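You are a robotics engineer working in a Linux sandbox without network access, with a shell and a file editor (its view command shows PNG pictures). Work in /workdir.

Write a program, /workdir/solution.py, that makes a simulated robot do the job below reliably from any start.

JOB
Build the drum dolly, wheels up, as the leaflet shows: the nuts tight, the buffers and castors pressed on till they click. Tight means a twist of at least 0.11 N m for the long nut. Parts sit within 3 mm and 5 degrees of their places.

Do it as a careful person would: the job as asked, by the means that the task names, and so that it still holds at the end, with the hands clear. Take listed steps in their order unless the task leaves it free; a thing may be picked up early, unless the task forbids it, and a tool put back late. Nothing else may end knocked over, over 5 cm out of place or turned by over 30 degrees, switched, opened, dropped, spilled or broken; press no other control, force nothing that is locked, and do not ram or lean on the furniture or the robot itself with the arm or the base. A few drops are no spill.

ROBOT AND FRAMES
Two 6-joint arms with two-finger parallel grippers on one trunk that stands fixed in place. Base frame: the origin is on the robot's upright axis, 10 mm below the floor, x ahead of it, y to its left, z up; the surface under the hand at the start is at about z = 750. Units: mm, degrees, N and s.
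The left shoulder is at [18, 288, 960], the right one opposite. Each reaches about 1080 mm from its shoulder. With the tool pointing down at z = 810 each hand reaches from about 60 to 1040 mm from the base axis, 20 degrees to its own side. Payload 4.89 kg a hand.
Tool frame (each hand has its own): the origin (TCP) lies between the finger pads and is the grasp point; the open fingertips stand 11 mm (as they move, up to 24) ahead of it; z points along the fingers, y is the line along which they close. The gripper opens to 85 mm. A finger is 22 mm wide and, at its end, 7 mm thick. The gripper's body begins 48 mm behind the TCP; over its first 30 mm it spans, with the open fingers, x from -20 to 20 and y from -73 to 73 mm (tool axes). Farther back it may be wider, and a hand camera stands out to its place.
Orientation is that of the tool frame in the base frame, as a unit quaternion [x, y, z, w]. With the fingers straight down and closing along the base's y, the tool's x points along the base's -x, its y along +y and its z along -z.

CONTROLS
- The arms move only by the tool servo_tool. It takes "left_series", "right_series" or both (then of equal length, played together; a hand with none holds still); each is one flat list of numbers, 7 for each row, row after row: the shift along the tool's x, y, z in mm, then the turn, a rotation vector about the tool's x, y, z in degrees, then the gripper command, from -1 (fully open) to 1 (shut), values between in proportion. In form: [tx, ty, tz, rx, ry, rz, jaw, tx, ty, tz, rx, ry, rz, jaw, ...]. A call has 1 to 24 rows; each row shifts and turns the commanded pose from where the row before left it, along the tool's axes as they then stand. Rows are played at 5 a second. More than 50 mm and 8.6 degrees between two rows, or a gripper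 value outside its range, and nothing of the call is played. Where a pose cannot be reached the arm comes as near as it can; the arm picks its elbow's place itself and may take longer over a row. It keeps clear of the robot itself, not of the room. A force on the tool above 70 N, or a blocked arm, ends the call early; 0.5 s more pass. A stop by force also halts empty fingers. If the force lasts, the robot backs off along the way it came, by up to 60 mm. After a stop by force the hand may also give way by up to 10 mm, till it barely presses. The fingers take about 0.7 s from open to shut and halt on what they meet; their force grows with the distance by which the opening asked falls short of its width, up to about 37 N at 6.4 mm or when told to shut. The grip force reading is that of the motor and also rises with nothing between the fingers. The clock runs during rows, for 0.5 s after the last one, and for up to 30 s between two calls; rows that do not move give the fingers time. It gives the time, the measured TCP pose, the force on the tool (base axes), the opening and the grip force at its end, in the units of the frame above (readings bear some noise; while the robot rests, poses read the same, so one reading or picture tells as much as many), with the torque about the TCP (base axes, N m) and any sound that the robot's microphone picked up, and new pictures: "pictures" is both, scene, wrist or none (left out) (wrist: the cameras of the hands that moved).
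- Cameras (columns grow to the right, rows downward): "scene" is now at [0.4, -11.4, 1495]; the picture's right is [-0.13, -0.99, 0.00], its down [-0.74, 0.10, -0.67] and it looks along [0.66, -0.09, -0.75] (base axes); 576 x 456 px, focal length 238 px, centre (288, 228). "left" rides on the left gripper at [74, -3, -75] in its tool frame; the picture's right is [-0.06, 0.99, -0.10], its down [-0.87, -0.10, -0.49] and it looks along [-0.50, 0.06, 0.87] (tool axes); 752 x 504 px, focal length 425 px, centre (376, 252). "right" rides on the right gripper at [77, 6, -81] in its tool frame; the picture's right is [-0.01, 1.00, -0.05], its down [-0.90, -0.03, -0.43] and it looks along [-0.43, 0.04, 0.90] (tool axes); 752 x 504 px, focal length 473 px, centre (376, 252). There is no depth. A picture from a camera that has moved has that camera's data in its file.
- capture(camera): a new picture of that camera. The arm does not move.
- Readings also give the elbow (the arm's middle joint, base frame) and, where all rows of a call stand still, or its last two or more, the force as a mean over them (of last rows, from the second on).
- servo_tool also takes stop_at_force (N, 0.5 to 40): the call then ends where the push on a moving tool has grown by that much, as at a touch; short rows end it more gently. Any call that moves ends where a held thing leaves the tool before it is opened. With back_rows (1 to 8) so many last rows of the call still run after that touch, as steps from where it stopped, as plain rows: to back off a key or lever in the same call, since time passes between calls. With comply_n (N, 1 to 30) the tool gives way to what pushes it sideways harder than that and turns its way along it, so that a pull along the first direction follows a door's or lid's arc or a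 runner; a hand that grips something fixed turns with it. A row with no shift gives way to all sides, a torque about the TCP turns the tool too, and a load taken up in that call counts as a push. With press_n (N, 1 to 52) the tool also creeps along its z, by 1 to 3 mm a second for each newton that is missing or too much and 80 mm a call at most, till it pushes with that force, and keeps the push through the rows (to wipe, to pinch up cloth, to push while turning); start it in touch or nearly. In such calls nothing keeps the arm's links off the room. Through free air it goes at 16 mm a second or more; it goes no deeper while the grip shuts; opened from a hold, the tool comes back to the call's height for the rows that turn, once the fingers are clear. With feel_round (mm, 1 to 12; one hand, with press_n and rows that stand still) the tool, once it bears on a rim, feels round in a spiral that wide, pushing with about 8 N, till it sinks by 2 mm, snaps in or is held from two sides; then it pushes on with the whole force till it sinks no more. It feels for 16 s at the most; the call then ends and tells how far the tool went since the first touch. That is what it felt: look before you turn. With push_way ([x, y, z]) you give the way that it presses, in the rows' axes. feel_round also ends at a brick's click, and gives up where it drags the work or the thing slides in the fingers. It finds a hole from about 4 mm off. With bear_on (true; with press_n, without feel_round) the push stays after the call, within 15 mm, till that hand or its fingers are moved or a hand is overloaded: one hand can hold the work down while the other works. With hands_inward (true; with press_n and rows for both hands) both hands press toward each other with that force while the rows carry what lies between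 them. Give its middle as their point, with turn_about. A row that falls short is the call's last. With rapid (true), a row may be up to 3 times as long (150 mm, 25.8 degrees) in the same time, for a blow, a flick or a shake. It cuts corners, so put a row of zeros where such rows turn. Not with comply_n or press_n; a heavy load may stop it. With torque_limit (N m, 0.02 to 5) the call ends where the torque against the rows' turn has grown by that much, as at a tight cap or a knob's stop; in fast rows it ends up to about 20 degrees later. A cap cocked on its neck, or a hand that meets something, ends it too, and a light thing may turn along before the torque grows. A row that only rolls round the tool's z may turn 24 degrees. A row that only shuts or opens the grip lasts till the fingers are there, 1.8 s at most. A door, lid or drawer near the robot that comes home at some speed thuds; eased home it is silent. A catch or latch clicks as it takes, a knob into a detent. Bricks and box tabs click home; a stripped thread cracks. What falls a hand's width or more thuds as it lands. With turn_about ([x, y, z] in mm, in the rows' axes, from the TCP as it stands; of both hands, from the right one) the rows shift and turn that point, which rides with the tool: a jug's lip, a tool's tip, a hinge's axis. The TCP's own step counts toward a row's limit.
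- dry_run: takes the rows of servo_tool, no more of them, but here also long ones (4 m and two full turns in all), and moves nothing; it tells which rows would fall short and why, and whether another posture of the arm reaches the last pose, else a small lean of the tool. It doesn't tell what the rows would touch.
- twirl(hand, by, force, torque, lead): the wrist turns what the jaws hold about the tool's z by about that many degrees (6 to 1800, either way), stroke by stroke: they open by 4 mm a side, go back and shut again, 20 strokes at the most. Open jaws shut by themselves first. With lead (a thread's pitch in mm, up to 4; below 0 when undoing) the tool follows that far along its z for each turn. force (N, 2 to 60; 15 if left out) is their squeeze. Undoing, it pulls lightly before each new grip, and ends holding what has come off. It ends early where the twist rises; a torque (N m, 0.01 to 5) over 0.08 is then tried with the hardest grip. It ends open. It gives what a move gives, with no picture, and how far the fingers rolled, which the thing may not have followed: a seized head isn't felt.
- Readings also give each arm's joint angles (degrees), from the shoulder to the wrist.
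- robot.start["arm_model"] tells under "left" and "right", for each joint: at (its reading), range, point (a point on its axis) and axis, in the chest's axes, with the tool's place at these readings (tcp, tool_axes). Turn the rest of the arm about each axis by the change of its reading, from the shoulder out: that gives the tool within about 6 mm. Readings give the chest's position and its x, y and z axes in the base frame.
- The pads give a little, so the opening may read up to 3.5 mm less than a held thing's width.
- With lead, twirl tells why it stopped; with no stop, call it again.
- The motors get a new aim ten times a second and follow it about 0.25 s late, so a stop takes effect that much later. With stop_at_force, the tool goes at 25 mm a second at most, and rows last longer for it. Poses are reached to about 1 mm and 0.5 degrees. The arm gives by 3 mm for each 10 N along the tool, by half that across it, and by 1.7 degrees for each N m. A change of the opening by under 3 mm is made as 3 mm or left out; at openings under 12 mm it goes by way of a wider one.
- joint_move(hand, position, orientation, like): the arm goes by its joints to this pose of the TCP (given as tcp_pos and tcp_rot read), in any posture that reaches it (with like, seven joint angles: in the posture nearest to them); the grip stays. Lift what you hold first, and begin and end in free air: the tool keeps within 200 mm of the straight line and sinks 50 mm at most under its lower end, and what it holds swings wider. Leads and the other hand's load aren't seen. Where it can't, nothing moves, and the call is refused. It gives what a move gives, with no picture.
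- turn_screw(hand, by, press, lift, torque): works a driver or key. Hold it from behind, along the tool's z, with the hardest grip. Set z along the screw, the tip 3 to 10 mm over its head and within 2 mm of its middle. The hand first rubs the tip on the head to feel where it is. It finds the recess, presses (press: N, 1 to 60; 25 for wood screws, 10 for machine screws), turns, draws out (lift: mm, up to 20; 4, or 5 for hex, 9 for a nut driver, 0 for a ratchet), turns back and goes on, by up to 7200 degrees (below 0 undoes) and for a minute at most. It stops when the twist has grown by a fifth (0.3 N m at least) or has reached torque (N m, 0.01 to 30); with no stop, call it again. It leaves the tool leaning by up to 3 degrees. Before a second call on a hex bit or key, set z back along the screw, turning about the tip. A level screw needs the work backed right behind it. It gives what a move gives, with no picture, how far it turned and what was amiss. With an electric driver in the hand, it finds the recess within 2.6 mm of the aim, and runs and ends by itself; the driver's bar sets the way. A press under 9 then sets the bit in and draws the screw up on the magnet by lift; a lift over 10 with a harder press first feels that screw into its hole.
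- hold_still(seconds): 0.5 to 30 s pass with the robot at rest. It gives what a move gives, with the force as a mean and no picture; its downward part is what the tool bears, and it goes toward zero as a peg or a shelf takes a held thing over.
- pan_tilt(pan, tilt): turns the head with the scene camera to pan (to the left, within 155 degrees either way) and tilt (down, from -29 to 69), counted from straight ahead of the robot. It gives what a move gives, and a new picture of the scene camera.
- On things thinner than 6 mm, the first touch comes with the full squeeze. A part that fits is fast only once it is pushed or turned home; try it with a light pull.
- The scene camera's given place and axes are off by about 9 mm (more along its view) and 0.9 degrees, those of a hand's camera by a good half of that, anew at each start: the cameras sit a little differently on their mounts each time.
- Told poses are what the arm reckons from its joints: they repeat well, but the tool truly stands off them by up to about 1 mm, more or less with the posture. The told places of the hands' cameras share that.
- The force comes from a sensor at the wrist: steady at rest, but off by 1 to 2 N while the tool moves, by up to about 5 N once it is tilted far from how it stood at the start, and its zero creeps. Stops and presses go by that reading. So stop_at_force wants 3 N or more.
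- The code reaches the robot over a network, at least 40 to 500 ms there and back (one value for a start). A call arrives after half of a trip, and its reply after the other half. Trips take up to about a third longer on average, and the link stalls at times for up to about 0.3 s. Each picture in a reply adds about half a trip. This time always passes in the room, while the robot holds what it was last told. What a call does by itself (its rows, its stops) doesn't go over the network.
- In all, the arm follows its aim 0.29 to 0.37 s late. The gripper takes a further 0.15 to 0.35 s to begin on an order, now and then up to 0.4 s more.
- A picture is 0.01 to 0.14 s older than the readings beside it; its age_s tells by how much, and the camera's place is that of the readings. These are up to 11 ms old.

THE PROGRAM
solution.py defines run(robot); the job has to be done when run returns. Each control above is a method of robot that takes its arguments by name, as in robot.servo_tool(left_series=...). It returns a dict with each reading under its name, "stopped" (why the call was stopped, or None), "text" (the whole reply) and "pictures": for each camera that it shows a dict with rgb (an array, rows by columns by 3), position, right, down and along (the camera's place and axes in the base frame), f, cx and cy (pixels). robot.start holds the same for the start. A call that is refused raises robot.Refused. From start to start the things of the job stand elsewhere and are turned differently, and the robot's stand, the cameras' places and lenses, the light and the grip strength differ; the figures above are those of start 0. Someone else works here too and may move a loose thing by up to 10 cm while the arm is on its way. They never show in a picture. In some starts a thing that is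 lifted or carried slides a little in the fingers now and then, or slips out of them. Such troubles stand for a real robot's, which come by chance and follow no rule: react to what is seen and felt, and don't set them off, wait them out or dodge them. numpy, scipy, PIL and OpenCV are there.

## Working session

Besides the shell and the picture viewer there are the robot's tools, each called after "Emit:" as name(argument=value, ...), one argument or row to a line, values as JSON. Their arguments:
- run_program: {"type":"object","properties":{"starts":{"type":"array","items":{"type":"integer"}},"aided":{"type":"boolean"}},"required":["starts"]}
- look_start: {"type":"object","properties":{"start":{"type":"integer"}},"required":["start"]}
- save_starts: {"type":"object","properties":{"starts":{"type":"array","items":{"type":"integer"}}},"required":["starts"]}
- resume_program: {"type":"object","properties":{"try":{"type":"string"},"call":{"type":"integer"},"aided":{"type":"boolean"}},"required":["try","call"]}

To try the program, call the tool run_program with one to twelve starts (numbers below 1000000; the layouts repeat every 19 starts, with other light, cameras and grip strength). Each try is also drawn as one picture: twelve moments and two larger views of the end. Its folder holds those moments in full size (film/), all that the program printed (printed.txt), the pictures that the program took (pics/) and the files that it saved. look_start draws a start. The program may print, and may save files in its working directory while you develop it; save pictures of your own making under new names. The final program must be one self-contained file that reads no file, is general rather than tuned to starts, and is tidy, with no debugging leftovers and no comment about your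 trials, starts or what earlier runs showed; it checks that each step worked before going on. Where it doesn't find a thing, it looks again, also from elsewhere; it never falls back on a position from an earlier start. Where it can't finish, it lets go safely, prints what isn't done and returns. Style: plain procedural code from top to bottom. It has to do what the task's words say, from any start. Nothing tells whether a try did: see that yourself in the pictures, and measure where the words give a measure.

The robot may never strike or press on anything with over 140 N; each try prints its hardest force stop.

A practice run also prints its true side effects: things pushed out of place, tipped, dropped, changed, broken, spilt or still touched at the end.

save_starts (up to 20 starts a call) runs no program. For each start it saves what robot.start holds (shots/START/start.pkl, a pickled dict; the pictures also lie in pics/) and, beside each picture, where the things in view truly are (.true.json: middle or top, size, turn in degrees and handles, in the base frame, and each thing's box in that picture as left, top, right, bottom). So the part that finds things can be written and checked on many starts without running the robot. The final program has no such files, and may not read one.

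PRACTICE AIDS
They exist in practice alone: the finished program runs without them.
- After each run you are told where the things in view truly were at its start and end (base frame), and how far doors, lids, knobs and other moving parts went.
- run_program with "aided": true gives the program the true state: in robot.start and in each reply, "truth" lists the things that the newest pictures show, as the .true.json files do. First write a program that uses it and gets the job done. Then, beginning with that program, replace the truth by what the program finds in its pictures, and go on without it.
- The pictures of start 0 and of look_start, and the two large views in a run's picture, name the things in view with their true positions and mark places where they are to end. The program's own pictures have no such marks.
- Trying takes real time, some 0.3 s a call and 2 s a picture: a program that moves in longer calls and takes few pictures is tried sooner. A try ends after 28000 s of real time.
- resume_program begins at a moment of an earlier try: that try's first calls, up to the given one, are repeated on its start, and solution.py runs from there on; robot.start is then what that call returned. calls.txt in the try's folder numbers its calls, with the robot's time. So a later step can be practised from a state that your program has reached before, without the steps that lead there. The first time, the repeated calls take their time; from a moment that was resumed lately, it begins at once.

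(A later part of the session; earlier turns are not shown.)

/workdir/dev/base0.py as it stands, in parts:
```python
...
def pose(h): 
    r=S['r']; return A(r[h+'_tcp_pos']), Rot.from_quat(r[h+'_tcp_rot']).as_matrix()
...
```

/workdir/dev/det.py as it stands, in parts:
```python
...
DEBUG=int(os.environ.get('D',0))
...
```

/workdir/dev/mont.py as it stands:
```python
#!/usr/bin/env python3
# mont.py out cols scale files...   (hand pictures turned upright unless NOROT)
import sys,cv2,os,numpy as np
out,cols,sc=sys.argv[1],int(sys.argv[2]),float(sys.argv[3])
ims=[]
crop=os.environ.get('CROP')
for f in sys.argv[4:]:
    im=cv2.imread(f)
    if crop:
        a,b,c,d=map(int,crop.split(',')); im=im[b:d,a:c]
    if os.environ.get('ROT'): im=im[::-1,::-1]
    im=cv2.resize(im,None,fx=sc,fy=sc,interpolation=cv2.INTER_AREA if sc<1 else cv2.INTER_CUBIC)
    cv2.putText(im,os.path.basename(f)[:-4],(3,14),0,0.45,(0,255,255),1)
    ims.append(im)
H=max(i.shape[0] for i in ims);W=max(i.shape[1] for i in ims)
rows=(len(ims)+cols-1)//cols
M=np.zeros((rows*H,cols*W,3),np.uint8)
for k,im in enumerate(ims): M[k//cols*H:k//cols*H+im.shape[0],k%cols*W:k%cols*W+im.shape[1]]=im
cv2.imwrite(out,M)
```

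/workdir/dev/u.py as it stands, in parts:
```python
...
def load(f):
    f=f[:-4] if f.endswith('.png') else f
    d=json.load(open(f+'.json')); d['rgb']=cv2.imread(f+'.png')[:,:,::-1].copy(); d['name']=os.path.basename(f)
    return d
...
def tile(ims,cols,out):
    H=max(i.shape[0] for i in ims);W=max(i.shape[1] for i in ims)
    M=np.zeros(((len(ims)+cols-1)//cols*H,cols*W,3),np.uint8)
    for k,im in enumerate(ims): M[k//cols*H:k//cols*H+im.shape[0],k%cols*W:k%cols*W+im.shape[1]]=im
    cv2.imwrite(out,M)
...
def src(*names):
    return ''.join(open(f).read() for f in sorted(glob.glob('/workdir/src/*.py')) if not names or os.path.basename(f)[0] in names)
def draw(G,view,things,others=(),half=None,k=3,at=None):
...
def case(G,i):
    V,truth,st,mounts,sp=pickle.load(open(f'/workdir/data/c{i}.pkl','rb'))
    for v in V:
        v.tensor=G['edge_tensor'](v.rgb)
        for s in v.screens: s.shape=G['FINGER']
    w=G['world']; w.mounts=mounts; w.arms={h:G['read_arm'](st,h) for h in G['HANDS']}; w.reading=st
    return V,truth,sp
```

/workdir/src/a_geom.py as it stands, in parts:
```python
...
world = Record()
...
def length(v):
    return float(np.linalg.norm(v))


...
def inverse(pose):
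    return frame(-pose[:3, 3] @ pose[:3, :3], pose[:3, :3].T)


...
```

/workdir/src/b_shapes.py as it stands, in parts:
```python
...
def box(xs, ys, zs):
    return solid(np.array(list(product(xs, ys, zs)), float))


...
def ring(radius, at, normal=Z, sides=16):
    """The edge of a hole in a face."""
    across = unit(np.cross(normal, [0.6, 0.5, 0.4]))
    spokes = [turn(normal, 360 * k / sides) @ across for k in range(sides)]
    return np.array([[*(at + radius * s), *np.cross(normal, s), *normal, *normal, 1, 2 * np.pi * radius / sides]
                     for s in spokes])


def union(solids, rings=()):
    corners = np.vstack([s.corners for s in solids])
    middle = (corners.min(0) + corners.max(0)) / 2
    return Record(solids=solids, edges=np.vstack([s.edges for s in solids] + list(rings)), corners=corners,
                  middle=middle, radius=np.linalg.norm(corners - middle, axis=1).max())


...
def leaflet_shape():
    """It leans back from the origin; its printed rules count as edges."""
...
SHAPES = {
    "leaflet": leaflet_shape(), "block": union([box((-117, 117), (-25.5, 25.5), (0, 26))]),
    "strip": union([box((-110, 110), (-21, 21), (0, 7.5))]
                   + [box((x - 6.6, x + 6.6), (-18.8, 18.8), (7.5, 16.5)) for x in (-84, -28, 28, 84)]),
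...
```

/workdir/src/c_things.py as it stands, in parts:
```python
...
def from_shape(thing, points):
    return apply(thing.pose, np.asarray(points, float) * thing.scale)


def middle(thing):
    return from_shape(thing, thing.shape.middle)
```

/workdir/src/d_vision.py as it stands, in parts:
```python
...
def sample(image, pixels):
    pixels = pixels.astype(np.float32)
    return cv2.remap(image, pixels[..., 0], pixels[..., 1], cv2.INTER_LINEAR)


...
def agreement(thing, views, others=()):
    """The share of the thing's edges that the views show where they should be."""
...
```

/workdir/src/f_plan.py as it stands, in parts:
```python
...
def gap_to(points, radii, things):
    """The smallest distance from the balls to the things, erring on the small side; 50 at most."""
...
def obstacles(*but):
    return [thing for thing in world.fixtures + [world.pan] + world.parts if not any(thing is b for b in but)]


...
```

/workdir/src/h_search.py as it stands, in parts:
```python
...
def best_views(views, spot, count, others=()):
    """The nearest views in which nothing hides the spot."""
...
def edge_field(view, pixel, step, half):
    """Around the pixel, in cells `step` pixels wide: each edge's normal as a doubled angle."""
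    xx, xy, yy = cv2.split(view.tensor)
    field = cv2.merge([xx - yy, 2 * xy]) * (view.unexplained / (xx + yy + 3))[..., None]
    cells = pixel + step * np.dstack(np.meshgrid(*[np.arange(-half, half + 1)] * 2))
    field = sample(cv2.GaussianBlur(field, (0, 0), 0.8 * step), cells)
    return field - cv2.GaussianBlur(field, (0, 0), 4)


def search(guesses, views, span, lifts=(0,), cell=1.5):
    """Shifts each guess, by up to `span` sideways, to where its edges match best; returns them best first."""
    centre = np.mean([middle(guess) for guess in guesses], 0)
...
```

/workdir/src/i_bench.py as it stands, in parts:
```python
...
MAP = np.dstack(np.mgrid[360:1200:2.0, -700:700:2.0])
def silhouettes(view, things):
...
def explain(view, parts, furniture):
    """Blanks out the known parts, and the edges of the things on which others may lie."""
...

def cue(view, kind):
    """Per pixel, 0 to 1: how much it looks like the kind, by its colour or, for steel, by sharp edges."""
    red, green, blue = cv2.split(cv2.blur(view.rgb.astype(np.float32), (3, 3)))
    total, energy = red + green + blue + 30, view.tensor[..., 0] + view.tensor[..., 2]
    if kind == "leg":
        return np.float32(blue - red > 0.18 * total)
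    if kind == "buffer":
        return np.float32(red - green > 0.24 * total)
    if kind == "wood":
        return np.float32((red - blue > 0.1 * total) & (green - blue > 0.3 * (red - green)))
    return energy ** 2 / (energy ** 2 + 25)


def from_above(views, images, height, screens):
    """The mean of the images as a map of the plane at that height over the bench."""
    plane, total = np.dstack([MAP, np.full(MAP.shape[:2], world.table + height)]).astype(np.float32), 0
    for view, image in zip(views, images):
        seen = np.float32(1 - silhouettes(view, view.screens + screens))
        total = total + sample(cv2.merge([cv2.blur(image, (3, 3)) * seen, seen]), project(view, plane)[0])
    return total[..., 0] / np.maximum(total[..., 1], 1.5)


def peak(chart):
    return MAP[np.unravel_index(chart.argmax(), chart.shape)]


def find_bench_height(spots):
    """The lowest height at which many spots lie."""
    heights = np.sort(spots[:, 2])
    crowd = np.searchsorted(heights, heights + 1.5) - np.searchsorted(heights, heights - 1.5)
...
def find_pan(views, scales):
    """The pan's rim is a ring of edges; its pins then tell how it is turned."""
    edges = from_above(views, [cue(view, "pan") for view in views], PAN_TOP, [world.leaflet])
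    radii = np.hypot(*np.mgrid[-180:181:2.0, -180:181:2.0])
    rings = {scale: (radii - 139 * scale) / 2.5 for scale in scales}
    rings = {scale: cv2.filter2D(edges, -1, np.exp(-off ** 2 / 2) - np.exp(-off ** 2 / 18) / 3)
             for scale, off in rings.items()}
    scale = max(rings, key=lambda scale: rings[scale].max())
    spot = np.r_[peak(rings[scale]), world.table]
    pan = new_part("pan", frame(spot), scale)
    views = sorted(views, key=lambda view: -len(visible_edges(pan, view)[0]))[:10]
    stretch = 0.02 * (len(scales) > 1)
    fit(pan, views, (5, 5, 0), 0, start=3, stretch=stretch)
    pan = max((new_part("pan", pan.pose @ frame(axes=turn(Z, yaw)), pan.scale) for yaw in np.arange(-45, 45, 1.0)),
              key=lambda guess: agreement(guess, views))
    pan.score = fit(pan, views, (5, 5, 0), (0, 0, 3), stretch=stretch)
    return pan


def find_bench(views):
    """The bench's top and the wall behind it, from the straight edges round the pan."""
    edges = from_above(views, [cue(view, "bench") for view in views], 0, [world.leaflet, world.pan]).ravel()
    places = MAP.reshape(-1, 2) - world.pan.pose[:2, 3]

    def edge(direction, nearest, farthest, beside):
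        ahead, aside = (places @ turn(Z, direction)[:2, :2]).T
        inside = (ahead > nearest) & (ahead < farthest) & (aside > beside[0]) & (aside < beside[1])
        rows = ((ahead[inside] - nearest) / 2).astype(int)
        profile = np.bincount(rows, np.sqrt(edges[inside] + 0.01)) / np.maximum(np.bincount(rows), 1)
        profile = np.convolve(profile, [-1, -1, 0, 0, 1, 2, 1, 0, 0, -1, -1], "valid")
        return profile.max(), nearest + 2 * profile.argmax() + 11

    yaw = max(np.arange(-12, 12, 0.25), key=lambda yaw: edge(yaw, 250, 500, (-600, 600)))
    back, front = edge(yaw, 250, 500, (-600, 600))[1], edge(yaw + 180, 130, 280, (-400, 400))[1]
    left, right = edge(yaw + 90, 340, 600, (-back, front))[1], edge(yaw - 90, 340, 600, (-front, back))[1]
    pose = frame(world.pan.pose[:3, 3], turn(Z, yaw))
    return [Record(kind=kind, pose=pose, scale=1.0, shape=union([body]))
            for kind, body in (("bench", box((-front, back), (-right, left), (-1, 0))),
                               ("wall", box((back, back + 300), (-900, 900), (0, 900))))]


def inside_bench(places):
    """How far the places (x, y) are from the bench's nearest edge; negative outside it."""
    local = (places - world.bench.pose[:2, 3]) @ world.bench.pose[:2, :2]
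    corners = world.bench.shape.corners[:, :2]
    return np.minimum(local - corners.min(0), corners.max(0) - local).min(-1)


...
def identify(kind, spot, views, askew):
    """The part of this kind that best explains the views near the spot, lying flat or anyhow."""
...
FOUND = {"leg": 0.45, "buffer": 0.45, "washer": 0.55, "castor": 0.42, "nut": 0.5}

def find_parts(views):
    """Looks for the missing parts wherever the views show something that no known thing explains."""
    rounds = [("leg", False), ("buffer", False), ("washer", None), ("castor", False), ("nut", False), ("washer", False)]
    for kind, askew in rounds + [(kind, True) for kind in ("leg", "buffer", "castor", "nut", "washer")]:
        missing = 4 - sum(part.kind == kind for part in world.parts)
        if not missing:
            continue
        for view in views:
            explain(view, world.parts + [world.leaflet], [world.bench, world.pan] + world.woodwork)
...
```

```bash
cd /workdir && python3 - <<'E'
s=open('src/i_bench.py').read()
a=s.index('def cue(view'); b=s.index('def peak(')
s=s[:a]+'''def cue(view, kind):
    """Per pixel, 0 to 1: how much it looks like the kind. Steel shows as a huddle of edges that run all ways."""
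    if kind in ("leg", "buffer", "wood"):
        red, green, blue = cv2.split(cv2.blur(view.rgb.astype(np.float32), (3, 3)))
        total = red + green + blue + 30
        colours = {"leg": blue - red > 0.18 * total, "buffer": red - green > 0.24 * total,
                   "wood": (red - blue > 0.1 * total) & (green - blue > 0.3 * (red - green))}
        return np.float32(colours[kind] * view.unexplained)
    energy = view.tensor[..., 0] + view.tensor[..., 2]
    if kind == "edge":
        return energy ** 2 / (energy ** 2 + 25)
    edges = view.tensor * (view.unexplained * energy / (energy ** 2 + 16))[..., None]
    xx, xy, yy = cv2.split(cv2.blur(cv2.blur(edges, (25, 25)), (9, 9)))
    return 3 * (xx + yy - np.hypot(xx - yy, 2 * xy))


def from_above(views, images, height, screens):
    """The mean of the images as a map of the plane at that height over the bench."""
    total, cell_to_base = 0, np.array([[0, 2, MAP[0, 0, 0]], [2, 0, MAP[0, 0, 1]], [0, 0, world.table + height], [0, 0, 1]])
    for view, image in zip(views, images):
        lens = np.array([[view.f, 0, view.centre[0]], [0, view.f, view.centre[1]], [0, 0, 1]])
        seen = np.float32(1 - silhouettes(view, view.screens + screens))
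        total = total + cv2.warpPerspective(cv2.merge([cv2.blur(image, (3, 3)) * seen, seen]),
                                            lens @ inverse(view.pose)[:3] @ cell_to_base, MAP.shape[1::-1],
                                            flags=cv2.INTER_LINEAR | cv2.WARP_INVERSE_MAP)
    return total[..., 0] / np.maximum(total[..., 1], 1.5)


'''+s[b:]
s=s.replace('cue(view, "pan")','cue(view, "edge")').replace('cue(view, "bench")','cue(view, "edge")')
a=s.index('def find_parts(')
s=s[:a]+'''def missing(kind):
    return 4 - sum(part.kind == kind for part in world.parts)


def likely_spots(kind, views):
    """Spots, the likeliest first, where the views show something of this sort that no known thing explains."""
    for view in views:
        explain(view, world.parts + [world.leaflet], [world.bench, world.pan] + world.woodwork)
    images, heights = [cue(view, kind) for view in views], (15, 42)
    charts = np.array([cv2.GaussianBlur(from_above(views, images, height, [world.leaflet]), (0, 0), 3)
                       for height in heights])
    beyond_front = (MAP - world.bench.pose[:2, 3]) @ world.bench.pose[:2, 0] < world.bench.shape.corners[:, 0].min()
    chart, spots = charts.max(0) * (inside_bench(MAP) > -45) * ~beyond_front, []
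    while chart.max() > 0.1 and len(spots) < 16:
        spots.append(np.r_[peak(chart), world.table + heights[charts.argmax(0).flat[chart.argmax()]]])
        if DEBUG>1: print(spots[-1],chart.max())
        chart[np.linalg.norm(MAP - spots[-1][:2], axis=2) < 28] = 0
    return spots


def try_spot(kinds, spot, views, askew=False):
    for kind in filter(missing, kinds):
        part = identify(kind, spot, views, askew)
        if DEBUG: print("   ", kind, askew, spot, part and ("%.2f" % part.score, middle(part)))
        if part and part.score > FOUND[kind] and gap_to(middle(part)[None], np.zeros(1), obstacles()) > 0:
            world.parts.append(part)
            return True
    return False


def find_parts(views):
    """Adds the missing parts to the known ones: first those that lie flat, then those that lean on something."""
    for strip in world.woodwork:
        for rib in strip.shape.solids[1:]:
            try_spot(["washer"], from_shape(strip, rib.middle), views)
    sorts = (["leg"], ["buffer"], ["castor", "nut", "washer"])
    for askew, kinds in product((False, True), sorts):
        tried = []
        while any(map(missing, kinds)) and len(tried) < (3 if askew else 10):
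            known = len(world.parts)
            for spot in likely_spots(kinds[0], views):
                if all(length((spot - other)[:2]) > 15 for other in tried) and len(tried) < (3 if askew else 10) \\
                        and gap_to(spot[None], np.zeros(1), world.parts[known:]) > 30 \\
                        and not try_spot(kinds, spot, views, askew):
                    tried.append(spot)
                    if len(world.parts) > known:
                        break
            if len(world.parts) == known:
                break


'''
open('src/i_bench.py','w').write(s)
s=open('src/h_search.py').read()
a=s.index('    xx, xy, yy = cv2.split(view.tensor)'); b=s.index('    return field - cv2')
s=s[:a]+'''    cells = pixel + step * np.dstack(np.meshgrid(*[np.arange(-half, half + 1)] * 2))
    corner = np.clip(cells[0, 0], 0, np.array(view.rgb.shape[1::-1]) - 2).astype(int)
    crop = tuple(slice(start, start + int(2 * half * step) + 2) for start in corner[::-1])
    xx, xy, yy = cv2.split(view.tensor[crop])
    field = cv2.merge([xx - yy, 2 * xy]) * (view.unexplained[crop] / (xx + yy + 3))[..., None]
    field = sample(cv2.GaussianBlur(field, (0, 0), 0.8 * step), cells - corner)
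'''+s[b:]
open('src/h_search.py','w').write(s)
s=open('src/b_shapes.py').read()
s=s.replace('"block": union([box((-117, 117), (-25.5, 25.5), (0, 26))]),','\n    "block": union([box((-117, 117), (-25.5, 25.5), (0, 26))], [ring(6, [x, 0, 26]) for x in (-89, -29.7, 29.7, 89)]),').replace('leaflet_shape(), \n','leaflet_shape(),\n')
open('src/b_shapes.py','w').write(s)
E
cd dev; export OMP_NUM_THREADS=1 OPENBLAS_NUM_THREADS=1; D=2 python3 det.py 1 | tail -62 | cut -c1-250; cat > m3.py <<'E'
from u import *
import sys
exec(src())
i=int(sys.argv[1]); V,truth,sp=case(globals(),i); world.__dict__.update(pickle.load(open(f'../data/w{i}.pkl','rb')))
T=[world.bench,world.pan,world.leaflet]+world.woodwork+world.parts
tile([draw(globals(),V[int(k)],T,T,k=1) for k in sys.argv[2:]],2,'../v/a.png')
E
python3 m3.py 1 0 1 10 11
```

```text
[652.   252.   753.36] 0.64080685
[766.   234.   753.36] 0.58972275
[884.   318.   780.36] 0.45336673
[498.   168.   753.36] 0.44723257
[ 724.   -318.    780.36] 0.40948805
[918.   418.   753.36] 0.34997937
[940.   316.   753.36] 0.32788095
[ 930.   -462.    753.36] 0.31672198
[ 760.   -290.    753.36] 0.30158734
[ 982.   -470.    753.36] 0.29263735
    castor False [566.   480.   780.36] ('0.18', array([544.43, 498.48, 751.25]))
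    nut False [566.   480.   780.36] ('0.25', array([557.91, 493.3 , 751.54]))
    castor False [520.   186.   753.36] ('0.13', array([518.78, 177.75, 750.85]))
    nut False [520.   186.   753.36] ('0.65', array([508.71, 176.7 , 746.36]))
    castor False [762.   262.   753.36] ('0.15', array([775.86, 261.5 , 751.48]))
    nut False [762.   262.   753.36] ('0.57', array([765.79, 250.1 , 747.18]))
    castor False [912.   312.   753.36] ('0.14', array([932.18, 310.18, 751.42]))
    nut False [912.   312.   753.36] ('0.59', array([927.12, 311.78, 746.66]))
    castor False [626.   240.   753.36] ('0.16', array([635.88, 229.41, 751.19]))
    nut False [626.   240.   753.36] ('0.66', array([637.84, 244.26, 746.69]))
    castor False [ 724.   -318.    780.36] ('0.21', array([ 753.19, -325.6 ,  751.81]))
[ 760.   -318.    753.36] 1.025829
[566.   480.   780.36] 0.9113057
[ 724.   -318.    780.36] 0.40948805
[918.   418.   753.36] 0.34997937
[ 930.   -462.    753.36] 0.31672198
[ 760.   -290.    753.36] 0.30158734
[ 982.   -470.    753.36] 0.29263735
[884.   320.   780.36] 0.25934395
[ 742.   -340.    780.36] 0.25563282
[854.   464.   753.36] 0.2445555
[980.   248.   753.36] 0.23910059
[ 832.   -362.    753.36] 0.23532818
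[ 768.   -256.    780.36] 0.23468845
[ 868.   -214.    753.36] 0.22687332
[ 772.   -344.    753.36] 0.21085405
[462.   388.   780.36] 0.20513494
    castor False [918.   418.   753.36] ('0.13', array([917.62, 393.17, 751.47]))
    castor False [ 930.   -462.    753.36] ('0.23', array([ 950.69, -487.17,  751.52]))
    castor False [ 760.   -290.    753.36] ('0.19', array([ 751.81, -317.22,  751.86]))
    castor False [ 982.   -470.    753.36] None
    castor False [884.   320.   780.36] ('0.15', array([910.92, 308.69, 751.58]))
    castor False [ 742.   -340.    780.36] ('0.20', array([ 750.79, -316.47,  751.6 ]))
    castor False [854.   464.   753.36] ('0.13', array([870.32, 455.44, 751.74]))
[ 760.   -318.    753.36] 1.025829
[566.   480.   780.36] 0.9113057
[ 724.   -318.    780.36] 0.40948805
[918.   418.   753.36] 0.34997937
[ 930.   -462.    753.36] 0.31672198
[ 760.   -290.    753.36] 0.30158734
[ 982.   -470.    753.36] 0.29263735
[884.   320.   780.36] 0.25934395
[ 742.   -340.    780.36] 0.25563282
[854.   464.   753.36] 0.2445555
[980.   248.   753.36] 0.23910059
[ 832.   -362.    753.36] 0.23532818
[ 768.   -256.    780.36] 0.23468845
[ 868.   -214.    753.36] 0.22687332
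[ 772.   -344.    753.36] 0.21085405
[462.   388.   780.36] 0.20513494
    castor True [ 760.   -318.    753.36] ('0.47', array([ 744.7 , -321.09,  770.39]))
   20  leg: 0.81(2) 0.82(2) 0.78(2) 0.77(2) buffer: 0.85(1) 0.81(1) 0.80(1) 0.81(1) washer: 0.80(1) 0.78(1) 0.80(1) 0.87(2) castor: 0.63(1) 0.59(1) 0.63(1) 0.47(1) nut: 0.65(1) 0.57(2) 0.59(2) 0.66(1) t 1 4 1 37 []
```

View /workdir/v/a.png

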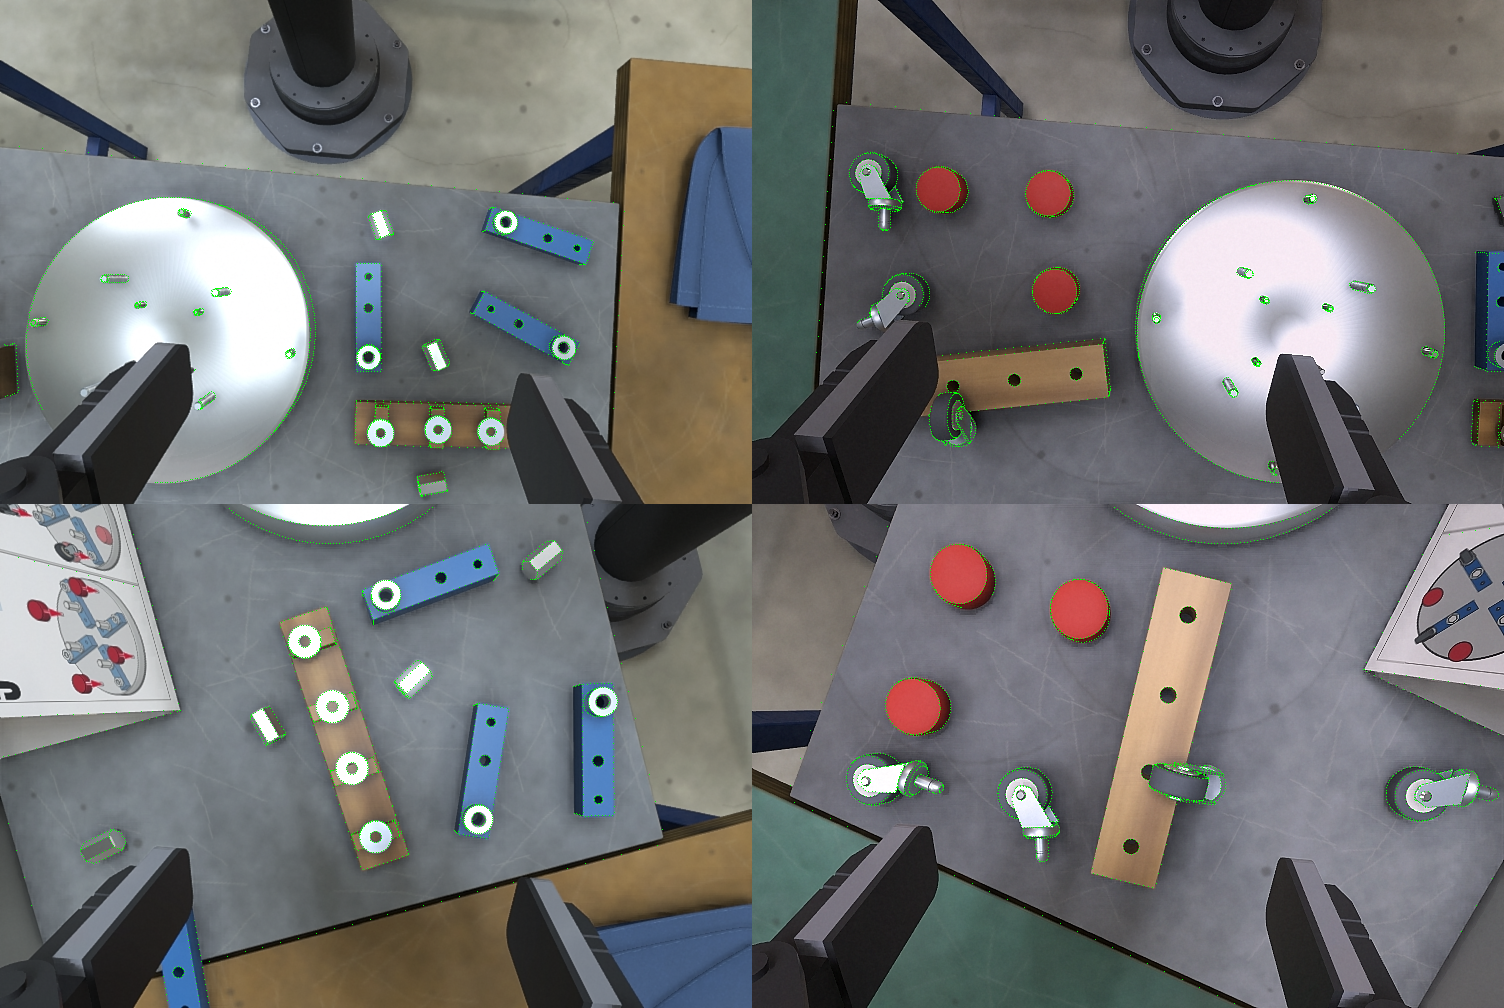

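```bash
cd /workdir/dev; export OMP_NUM_THREADS=1 OPENBLAS_NUM_THREADS=1; (python3 det.py 0 2 3 4 5 6 7 8 9 > /tmp/d1 2>&1 &  python3 det.py 10 11 12 13 14 15 16 17 18 > /tmp/d2 2>&1; wait); cat /tmp/d1 /tmp/d2 | sed 's/ 0\./ ./g' | cut -c1-330
```

```text
0 dz -0.3 leaf .76 1.10 pan .52 [-0.4  -0.23] -0.4 dD -0.5 bench [544. 910.] [('block', '0.80 .95'), ('strip', '0.54 1.07')]
   17  leg: .75(1) .79(0) .73(0) .76(1) buffer: .79(1) .77(1) .81(2) .80(2) washer: .76(1) .83(0) .82(1) .82(1) castor: .52(1) .54(1) .43(1) nut: .60(1) .54(1) t 1 4 1 58 [('swivel castor', [945.0, -393.0, 762.0]), ('long nut', [972.0, -517.0, 758.0]), ('long nut', [960.0, 163.0, 758.0])]
2 dz -0.8 leaf .63 .99 pan .55 [ .41 -0.08] -0.2 dD -0.5 bench [546. 910.] [('block', '0.78 1.02'), ('strip', '0.56 1.07')]
   20  leg: .79(1) .83(0) .81(0) .77(0) buffer: .84(1) .84(1) .79(2) .80(1) washer: .85(1) .83(1) .83(1) .81(1) castor: .46(5) .57(1) .57(1) .62(1) nut: .68(1) .52(?) .65(1) .65(1) t 1 4 1 13 []
3 dz -0.5 leaf .69 1.05 pan .59 [ .69 -0.35] .0 dD -0.9 bench [544. 910.] [('block', '0.88 .96'), ('strip', '0.56 .97')]
   20  leg: .80(1) .75(1) .78(1) .77(1) buffer: .86(1) .81(?) .81(1) .83(?) washer: .81(2) .82(2) .84(1) .81(1) castor: .61(1) .51(?) .58(1) .63(1) nut: .55(?) .57(0) .61(0) .65(1) t 1 4 1 11 []
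4 dz -0.6 leaf .64 1.03 pan .54 [-0.34  .61] -0.1 dD -0.7 bench [544. 910.] [('block', '0.86 .98'), ('strip', '0.53 1.11')]
   20  leg: .70(1) .75(1) .75(1) .72(1) buffer: .75(1) .79(2) .79(?) .82(1) washer: .74(1) .74(1) .72(1) .76(0) castor: .56(?) .57(1) .55(1) .56(1) nut: .51(1) .51(1) .58(0) .63(?) t 1 4 1 14 []
5 dz .0 leaf .67 1.09 pan .51 [-0.99  .78] -0.2 dD -0.9 bench [544. 910.] [('block', '0.76 .96'), ('strip', '0.50 1.00')]
   19  leg: .71(1) .74(1) .76(1) .76(1) buffer: .77(1) .78(2) .80(2) .77(1) washer: .84(1) .84(1) .77(1) .84(1) castor: .51(1) .53(1) .53(1) .53(1) nut: .59(?) .51(1) .60(1) t 1 4 2 19 [('long nut', [863.0, 385.0, 753.0])]
6 dz .3 leaf .74 1.11 pan .53 [-0.65 -0.3 ] .0 dD -0.5 bench [544. 908.] [('block', '0.87 1.04'), ('strip', '0.54 .97')]
   19  leg: .77(0) .80(1) .80(1) .78(1) buffer: .77(1) .85(1) .82(1) .80(1) washer: .77(1) .78(1) .81(0) .80(0) castor: .57(0) .56(0) .53(1) .56(0) nut: .63(1) .61(0) .56(1) t 1 4 1 24 [('long nut', [938.0, 188.0, 750.0])]
7 dz .5 leaf .72 1.09 pan .60 [ .11 -0.23] -0.5 dD -0.1 bench [544. 910.] [('block', '0.81 1.00'), ('strip', '0.52 1.05')]
   20  leg: .79(1) .79(0) .80(0) .76(0) buffer: .85(1) .81(1) .78(2) .84(1) washer: .77(1) .82(1) .79(1) .80(1) castor: .56(1) .66(1) .63(1) .67(1) nut: .62(1) .53(1) .51(1) .50(1) t 1 4 1 14 []
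8 dz .9 leaf .76 .95 pan .52 [-0.53 -0.42] -0.2 dD -1.1 bench [544. 908.] [('block', '0.88 1.02'), ('strip', '0.59 1.00')]
   20  leg: .83(1) .80(1) .83(2) .78(1) buffer: .78(1) .82(0) .80(1) .81(2) washer: .82(1) .79(1) .82(1) .82(1) castor: .59(1) .54(1) .48(1) .57(0) nut: .64(2) .58(1) .62(1) .57(1) t 0 4 1 13 []
9 dz .2 leaf .69 1.11 pan .60 [-0.64  .  ] .2 dD -0.6 bench [544. 910.] [('block', '0.84 1.05'), ('strip', '0.51 1.04')]
   20  leg: .79(1) .75(1) .80(1) .79(1) buffer: .83(1) .83(1) .83(?) .82(?) washer: .85(1) .87(1) .89(1) .76(1) castor: .53(1) .62(1) .59(1) .56(?) nut: .62(1) .60(?) .60(1) .50(1) t 1 4 1 14 []
10 dz -0.2 leaf .64 1.08 pan .58 [ .5  -0.13] -0.0 dD -0.2 bench [544. 910.] [('block', '0.87 1.03'), ('strip', '0.50 1.12')]
   20  leg: .74(1) .79(1) .74(1) .79(1) buffer: .83(1) .80(0) .74(1) .79(1) washer: .85(1) .85(1) .81(2) .76(2) castor: .57(0) .61(1) .57(1) .61(1) nut: .64(1) .61(1) .58(1) .63(0) t 1 3 1 12 []
11 dz .4 leaf .70 1.06 pan .54 [-0.2   .36] -0.4 dD -0.8 bench [544. 912.] [('block', '0.72 1.05'), ('strip', '0.55 .99')]
   19  leg: .82(1) .81(1) .79(1) .78(0) buffer: .82(1) .80(1) .81(1) .84(1) washer: .84(1) .84(1) .85(1) .85(1) castor: .56(1) .47(1) .53(2) nut: .57(0) .61(0) .56(1) .51(1) t 1 4 1 57 [('swivel castor', [787.0, -351.0, 785.0])]
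12 dz .7 leaf .64 1.01 pan .48 [1.08 .78] .3 dD -1.2 bench [544. 910.] [('block', '0.82 1.01'), ('strip', '0.57 .98')]
   19  leg: .77(0) .67(1) .78(1) .71(1) buffer: .76(2) .79(0) .71(0) .85(1) washer: .83(1) .81(1) .81(0) .77(1) castor: .53(3) .56(2) .55(3) .52(3) nut: .57(3) .58(1) .57(2) t 1 4 1 15 [('long nut', [1046.0, 314.0, 755.0])]
13 dz -0.4 leaf .70 1.08 pan .54 [-0.45 -0.02] -0.5 dD -1.0 bench [544. 910.] [('block', '0.86 .96')]
   19  leg: .72(1) .77(1) .74(1) .75(1) buffer: .81(1) .81(2) .82(2) .82(2) washer: .83(1) .82(1) .87(1) .84(1) castor: .47(1) .49(1) .49(1) .47(1) nut: .60(0) .58(1) .60(1) t 1 4 1 27 [('long nut', [937.0, 435.0, 750.0])]
14 dz .6 leaf .65 1.01 pan .53 [0.37 .05] -0.2 dD -1.2 bench [546. 910.] [('block', '0.84 .99'), ('strip', '0.51 1.06')]
   19  leg: .84(1) .80(1) .81(1) .76(1) buffer: .83(1) .80(1) .75(1) .78(2) washer: .83(0) .84(1) .82(1) .83(1) castor: .47(0) .51(0) .44(0) nut: .56(1) .63(1) .62(1) .51(1) t 1 4 1 102 [('swivel castor', [916.0, -247.0, 749.0])]
15 dz .6 leaf .68 .99 pan .50 [ .28 -0.01] .0 dD -0.6 bench [544. 912.] [('block', '0.84 1.03'), ('strip', '0.48 1.09')]
   20  leg: .76(1) .78(1) .78(1) .79(1) buffer: .83(?) .80(?) .76(1) .79(1) washer: .76(2) .74(2) .77(2) .78(2) castor: .44(0) .67(?) .58(0) .67(1) nut: .55(1) .52(1) .59(?) .52(1) t 1 4 1 13 []
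16 dz .8 leaf .69 1.08 pan .53 [ .09 -0.08] .3 dD -0.4 bench [544. 910.] [('block', '0.80 1.01'), ('strip', '0.51 1.11')]
   17  leg: .73(1) .78(1) .72(1) .74(1) buffer: .81(1) .81(0) .77(1) .81(1) washer: .78(1) .80(1) .81(2) castor: .49(1) .54(1) .54(1) .62(1) nut: .56(1) .54(0) t 1 4 1 23 [('thick washer', [743.0, 358.0, 758.0]), ('long nut', [944.0, 241.0, 749.0]), ('long nut', [902.0, 370.0, 749.0])]
17 dz -0.6 leaf .68 .97 pan .55 [-0.71  .51] -0.2 dD -1.2 bench [544. 908.] [('block', '0.83 1.02'), ('strip', '0.50 1.05')]
   19  leg: .79(1) .79(1) .80(1) .83(1) buffer: .82(1) .82(0) .81(1) .83(?) washer: .84(1) .87(1) .88(1) .86(1) castor: .65(?) .64(1) .57(1) .64(1) nut: .61(2) .55(2) .66(2) t 1 4 1 16 [('long nut', [767.0, 294.0, 752.0])]
18 dz -0.0 leaf .74 1.09 pan .55 [-1.14 -0.54] .5 dD -1.2 bench [546. 910.] [('block', '0.84 .94'), ('strip', '0.58 1.00')]
   20  leg: .72(1) .77(1) .75(1) .75(1) buffer: .82(1) .77(0) .78(2) .84(1) washer: .78(1) .79(1) .83(1) .81(1) castor: .65(1) .65(1) .64(1) .44(2) nut: .57(1) .59(?) .62(0) .51(2) t 0 4 1 86 []
```

```bash
cd /workdir/dev; export OMP_NUM_THREADS=1 OPENBLAS_NUM_THREADS=1; cat > m4.py <<'E'
from u import *
import sys
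exec(src())
ims=[]
for i,k,c in [(0,'castor',[945,-393,762]),(0,'nut',[972,-517,758]),(0,'nut',[960,163,758]),(5,'nut',[863,385,753]),(6,'nut',[938,188,750]),(12,'nut',[1046,314,755]),(13,'nut',[937,435,750]),(16,'nut',[944,241,749]),(16,'nut',[902,370,749]),(17,'nut',[767,294,752]),(16,'washer',[743,358,758]),(14,'castor',[916,-247,749])]:
    V,truth,sp=case(globals(),i); world.__dict__.update(pickle.load(open(f'../data/w{i}.pkl','rb')))
    for v in V: explain(v, world.parts + [world.leaflet], [world.bench, world.pan] + world.woodwork)
    c=np.array(c,float); p=identify(k,c,V,False); B=best_views(V,c,5,[world.leaflet])
    print(i,k,len(B),p and ('%.2f'%p.score,middle(p)-c,['%.2f'%agreement(p,[v]) for v in B]))
    r=[draw(globals(),v,[p] if p and j==0 else [],half=25 if k!='castor' else 75,k=3 if k!='castor' else 1,at=c) for j,v in enumerate(B)]
    ims+=r+[r[0]*0]*(5-len(r))
tile(ims,10,'../v/a.png')
E
python3 m4.py; cd ..; python3 dev/mont.py v/b.png 3 0.85 v/det{0,11,12,13,14,16}.png
```

```text
0 castor 3 ('0.41', array([-0.18,  0.64,  0.58]), ['0.44', '0.34', '0.41'])
0 nut 1 None
0 nut 4 ('0.43', array([ 0.13, -0.2 , -0.12]), ['0.32', '0.59', '0.49', '0.31'])
5 nut 5 ('0.40', array([-1.75, -0.03,  0.84]), ['0.53', '0.28', '0.46', '0.34', '0.39'])
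6 nut 5 ('0.45', array([-0.41, -0.27, -0.06]), ['0.53', '0.51', '0.30', '0.52', '0.34'])
12 nut 2 ('0.36', array([6.67, 6.04, 0.47]), ['0.35', '0.37'])
13 nut 3 ('0.39', array([-0.13,  0.77, -0.34]), ['0.48', '0.35', '0.34'])
16 nut 4 ('0.44', array([-0.57, -0.09,  0.41]), ['0.44', '0.42', '0.46', '0.42'])
16 nut 5 ('0.35', array([-0.2 , -0.35,  0.52]), ['0.26', '0.34', '0.22', '0.53', '0.51'])
17 nut 5 ('0.50', array([-0.55, -0.37, -0.88]), ['0.56', '0.51', '0.44', '0.53', '0.47'])
16 washer 5 ('0.80', array([ 0.22, -0.23,  1.02]), ['0.88', '0.54', '0.89', '0.85', '0.84'])
14 castor 5 ('0.22', array([-5.64, -3.94, -0.24]), ['0.19', '0.23', '0.19', '0.24', '0.17'])
```

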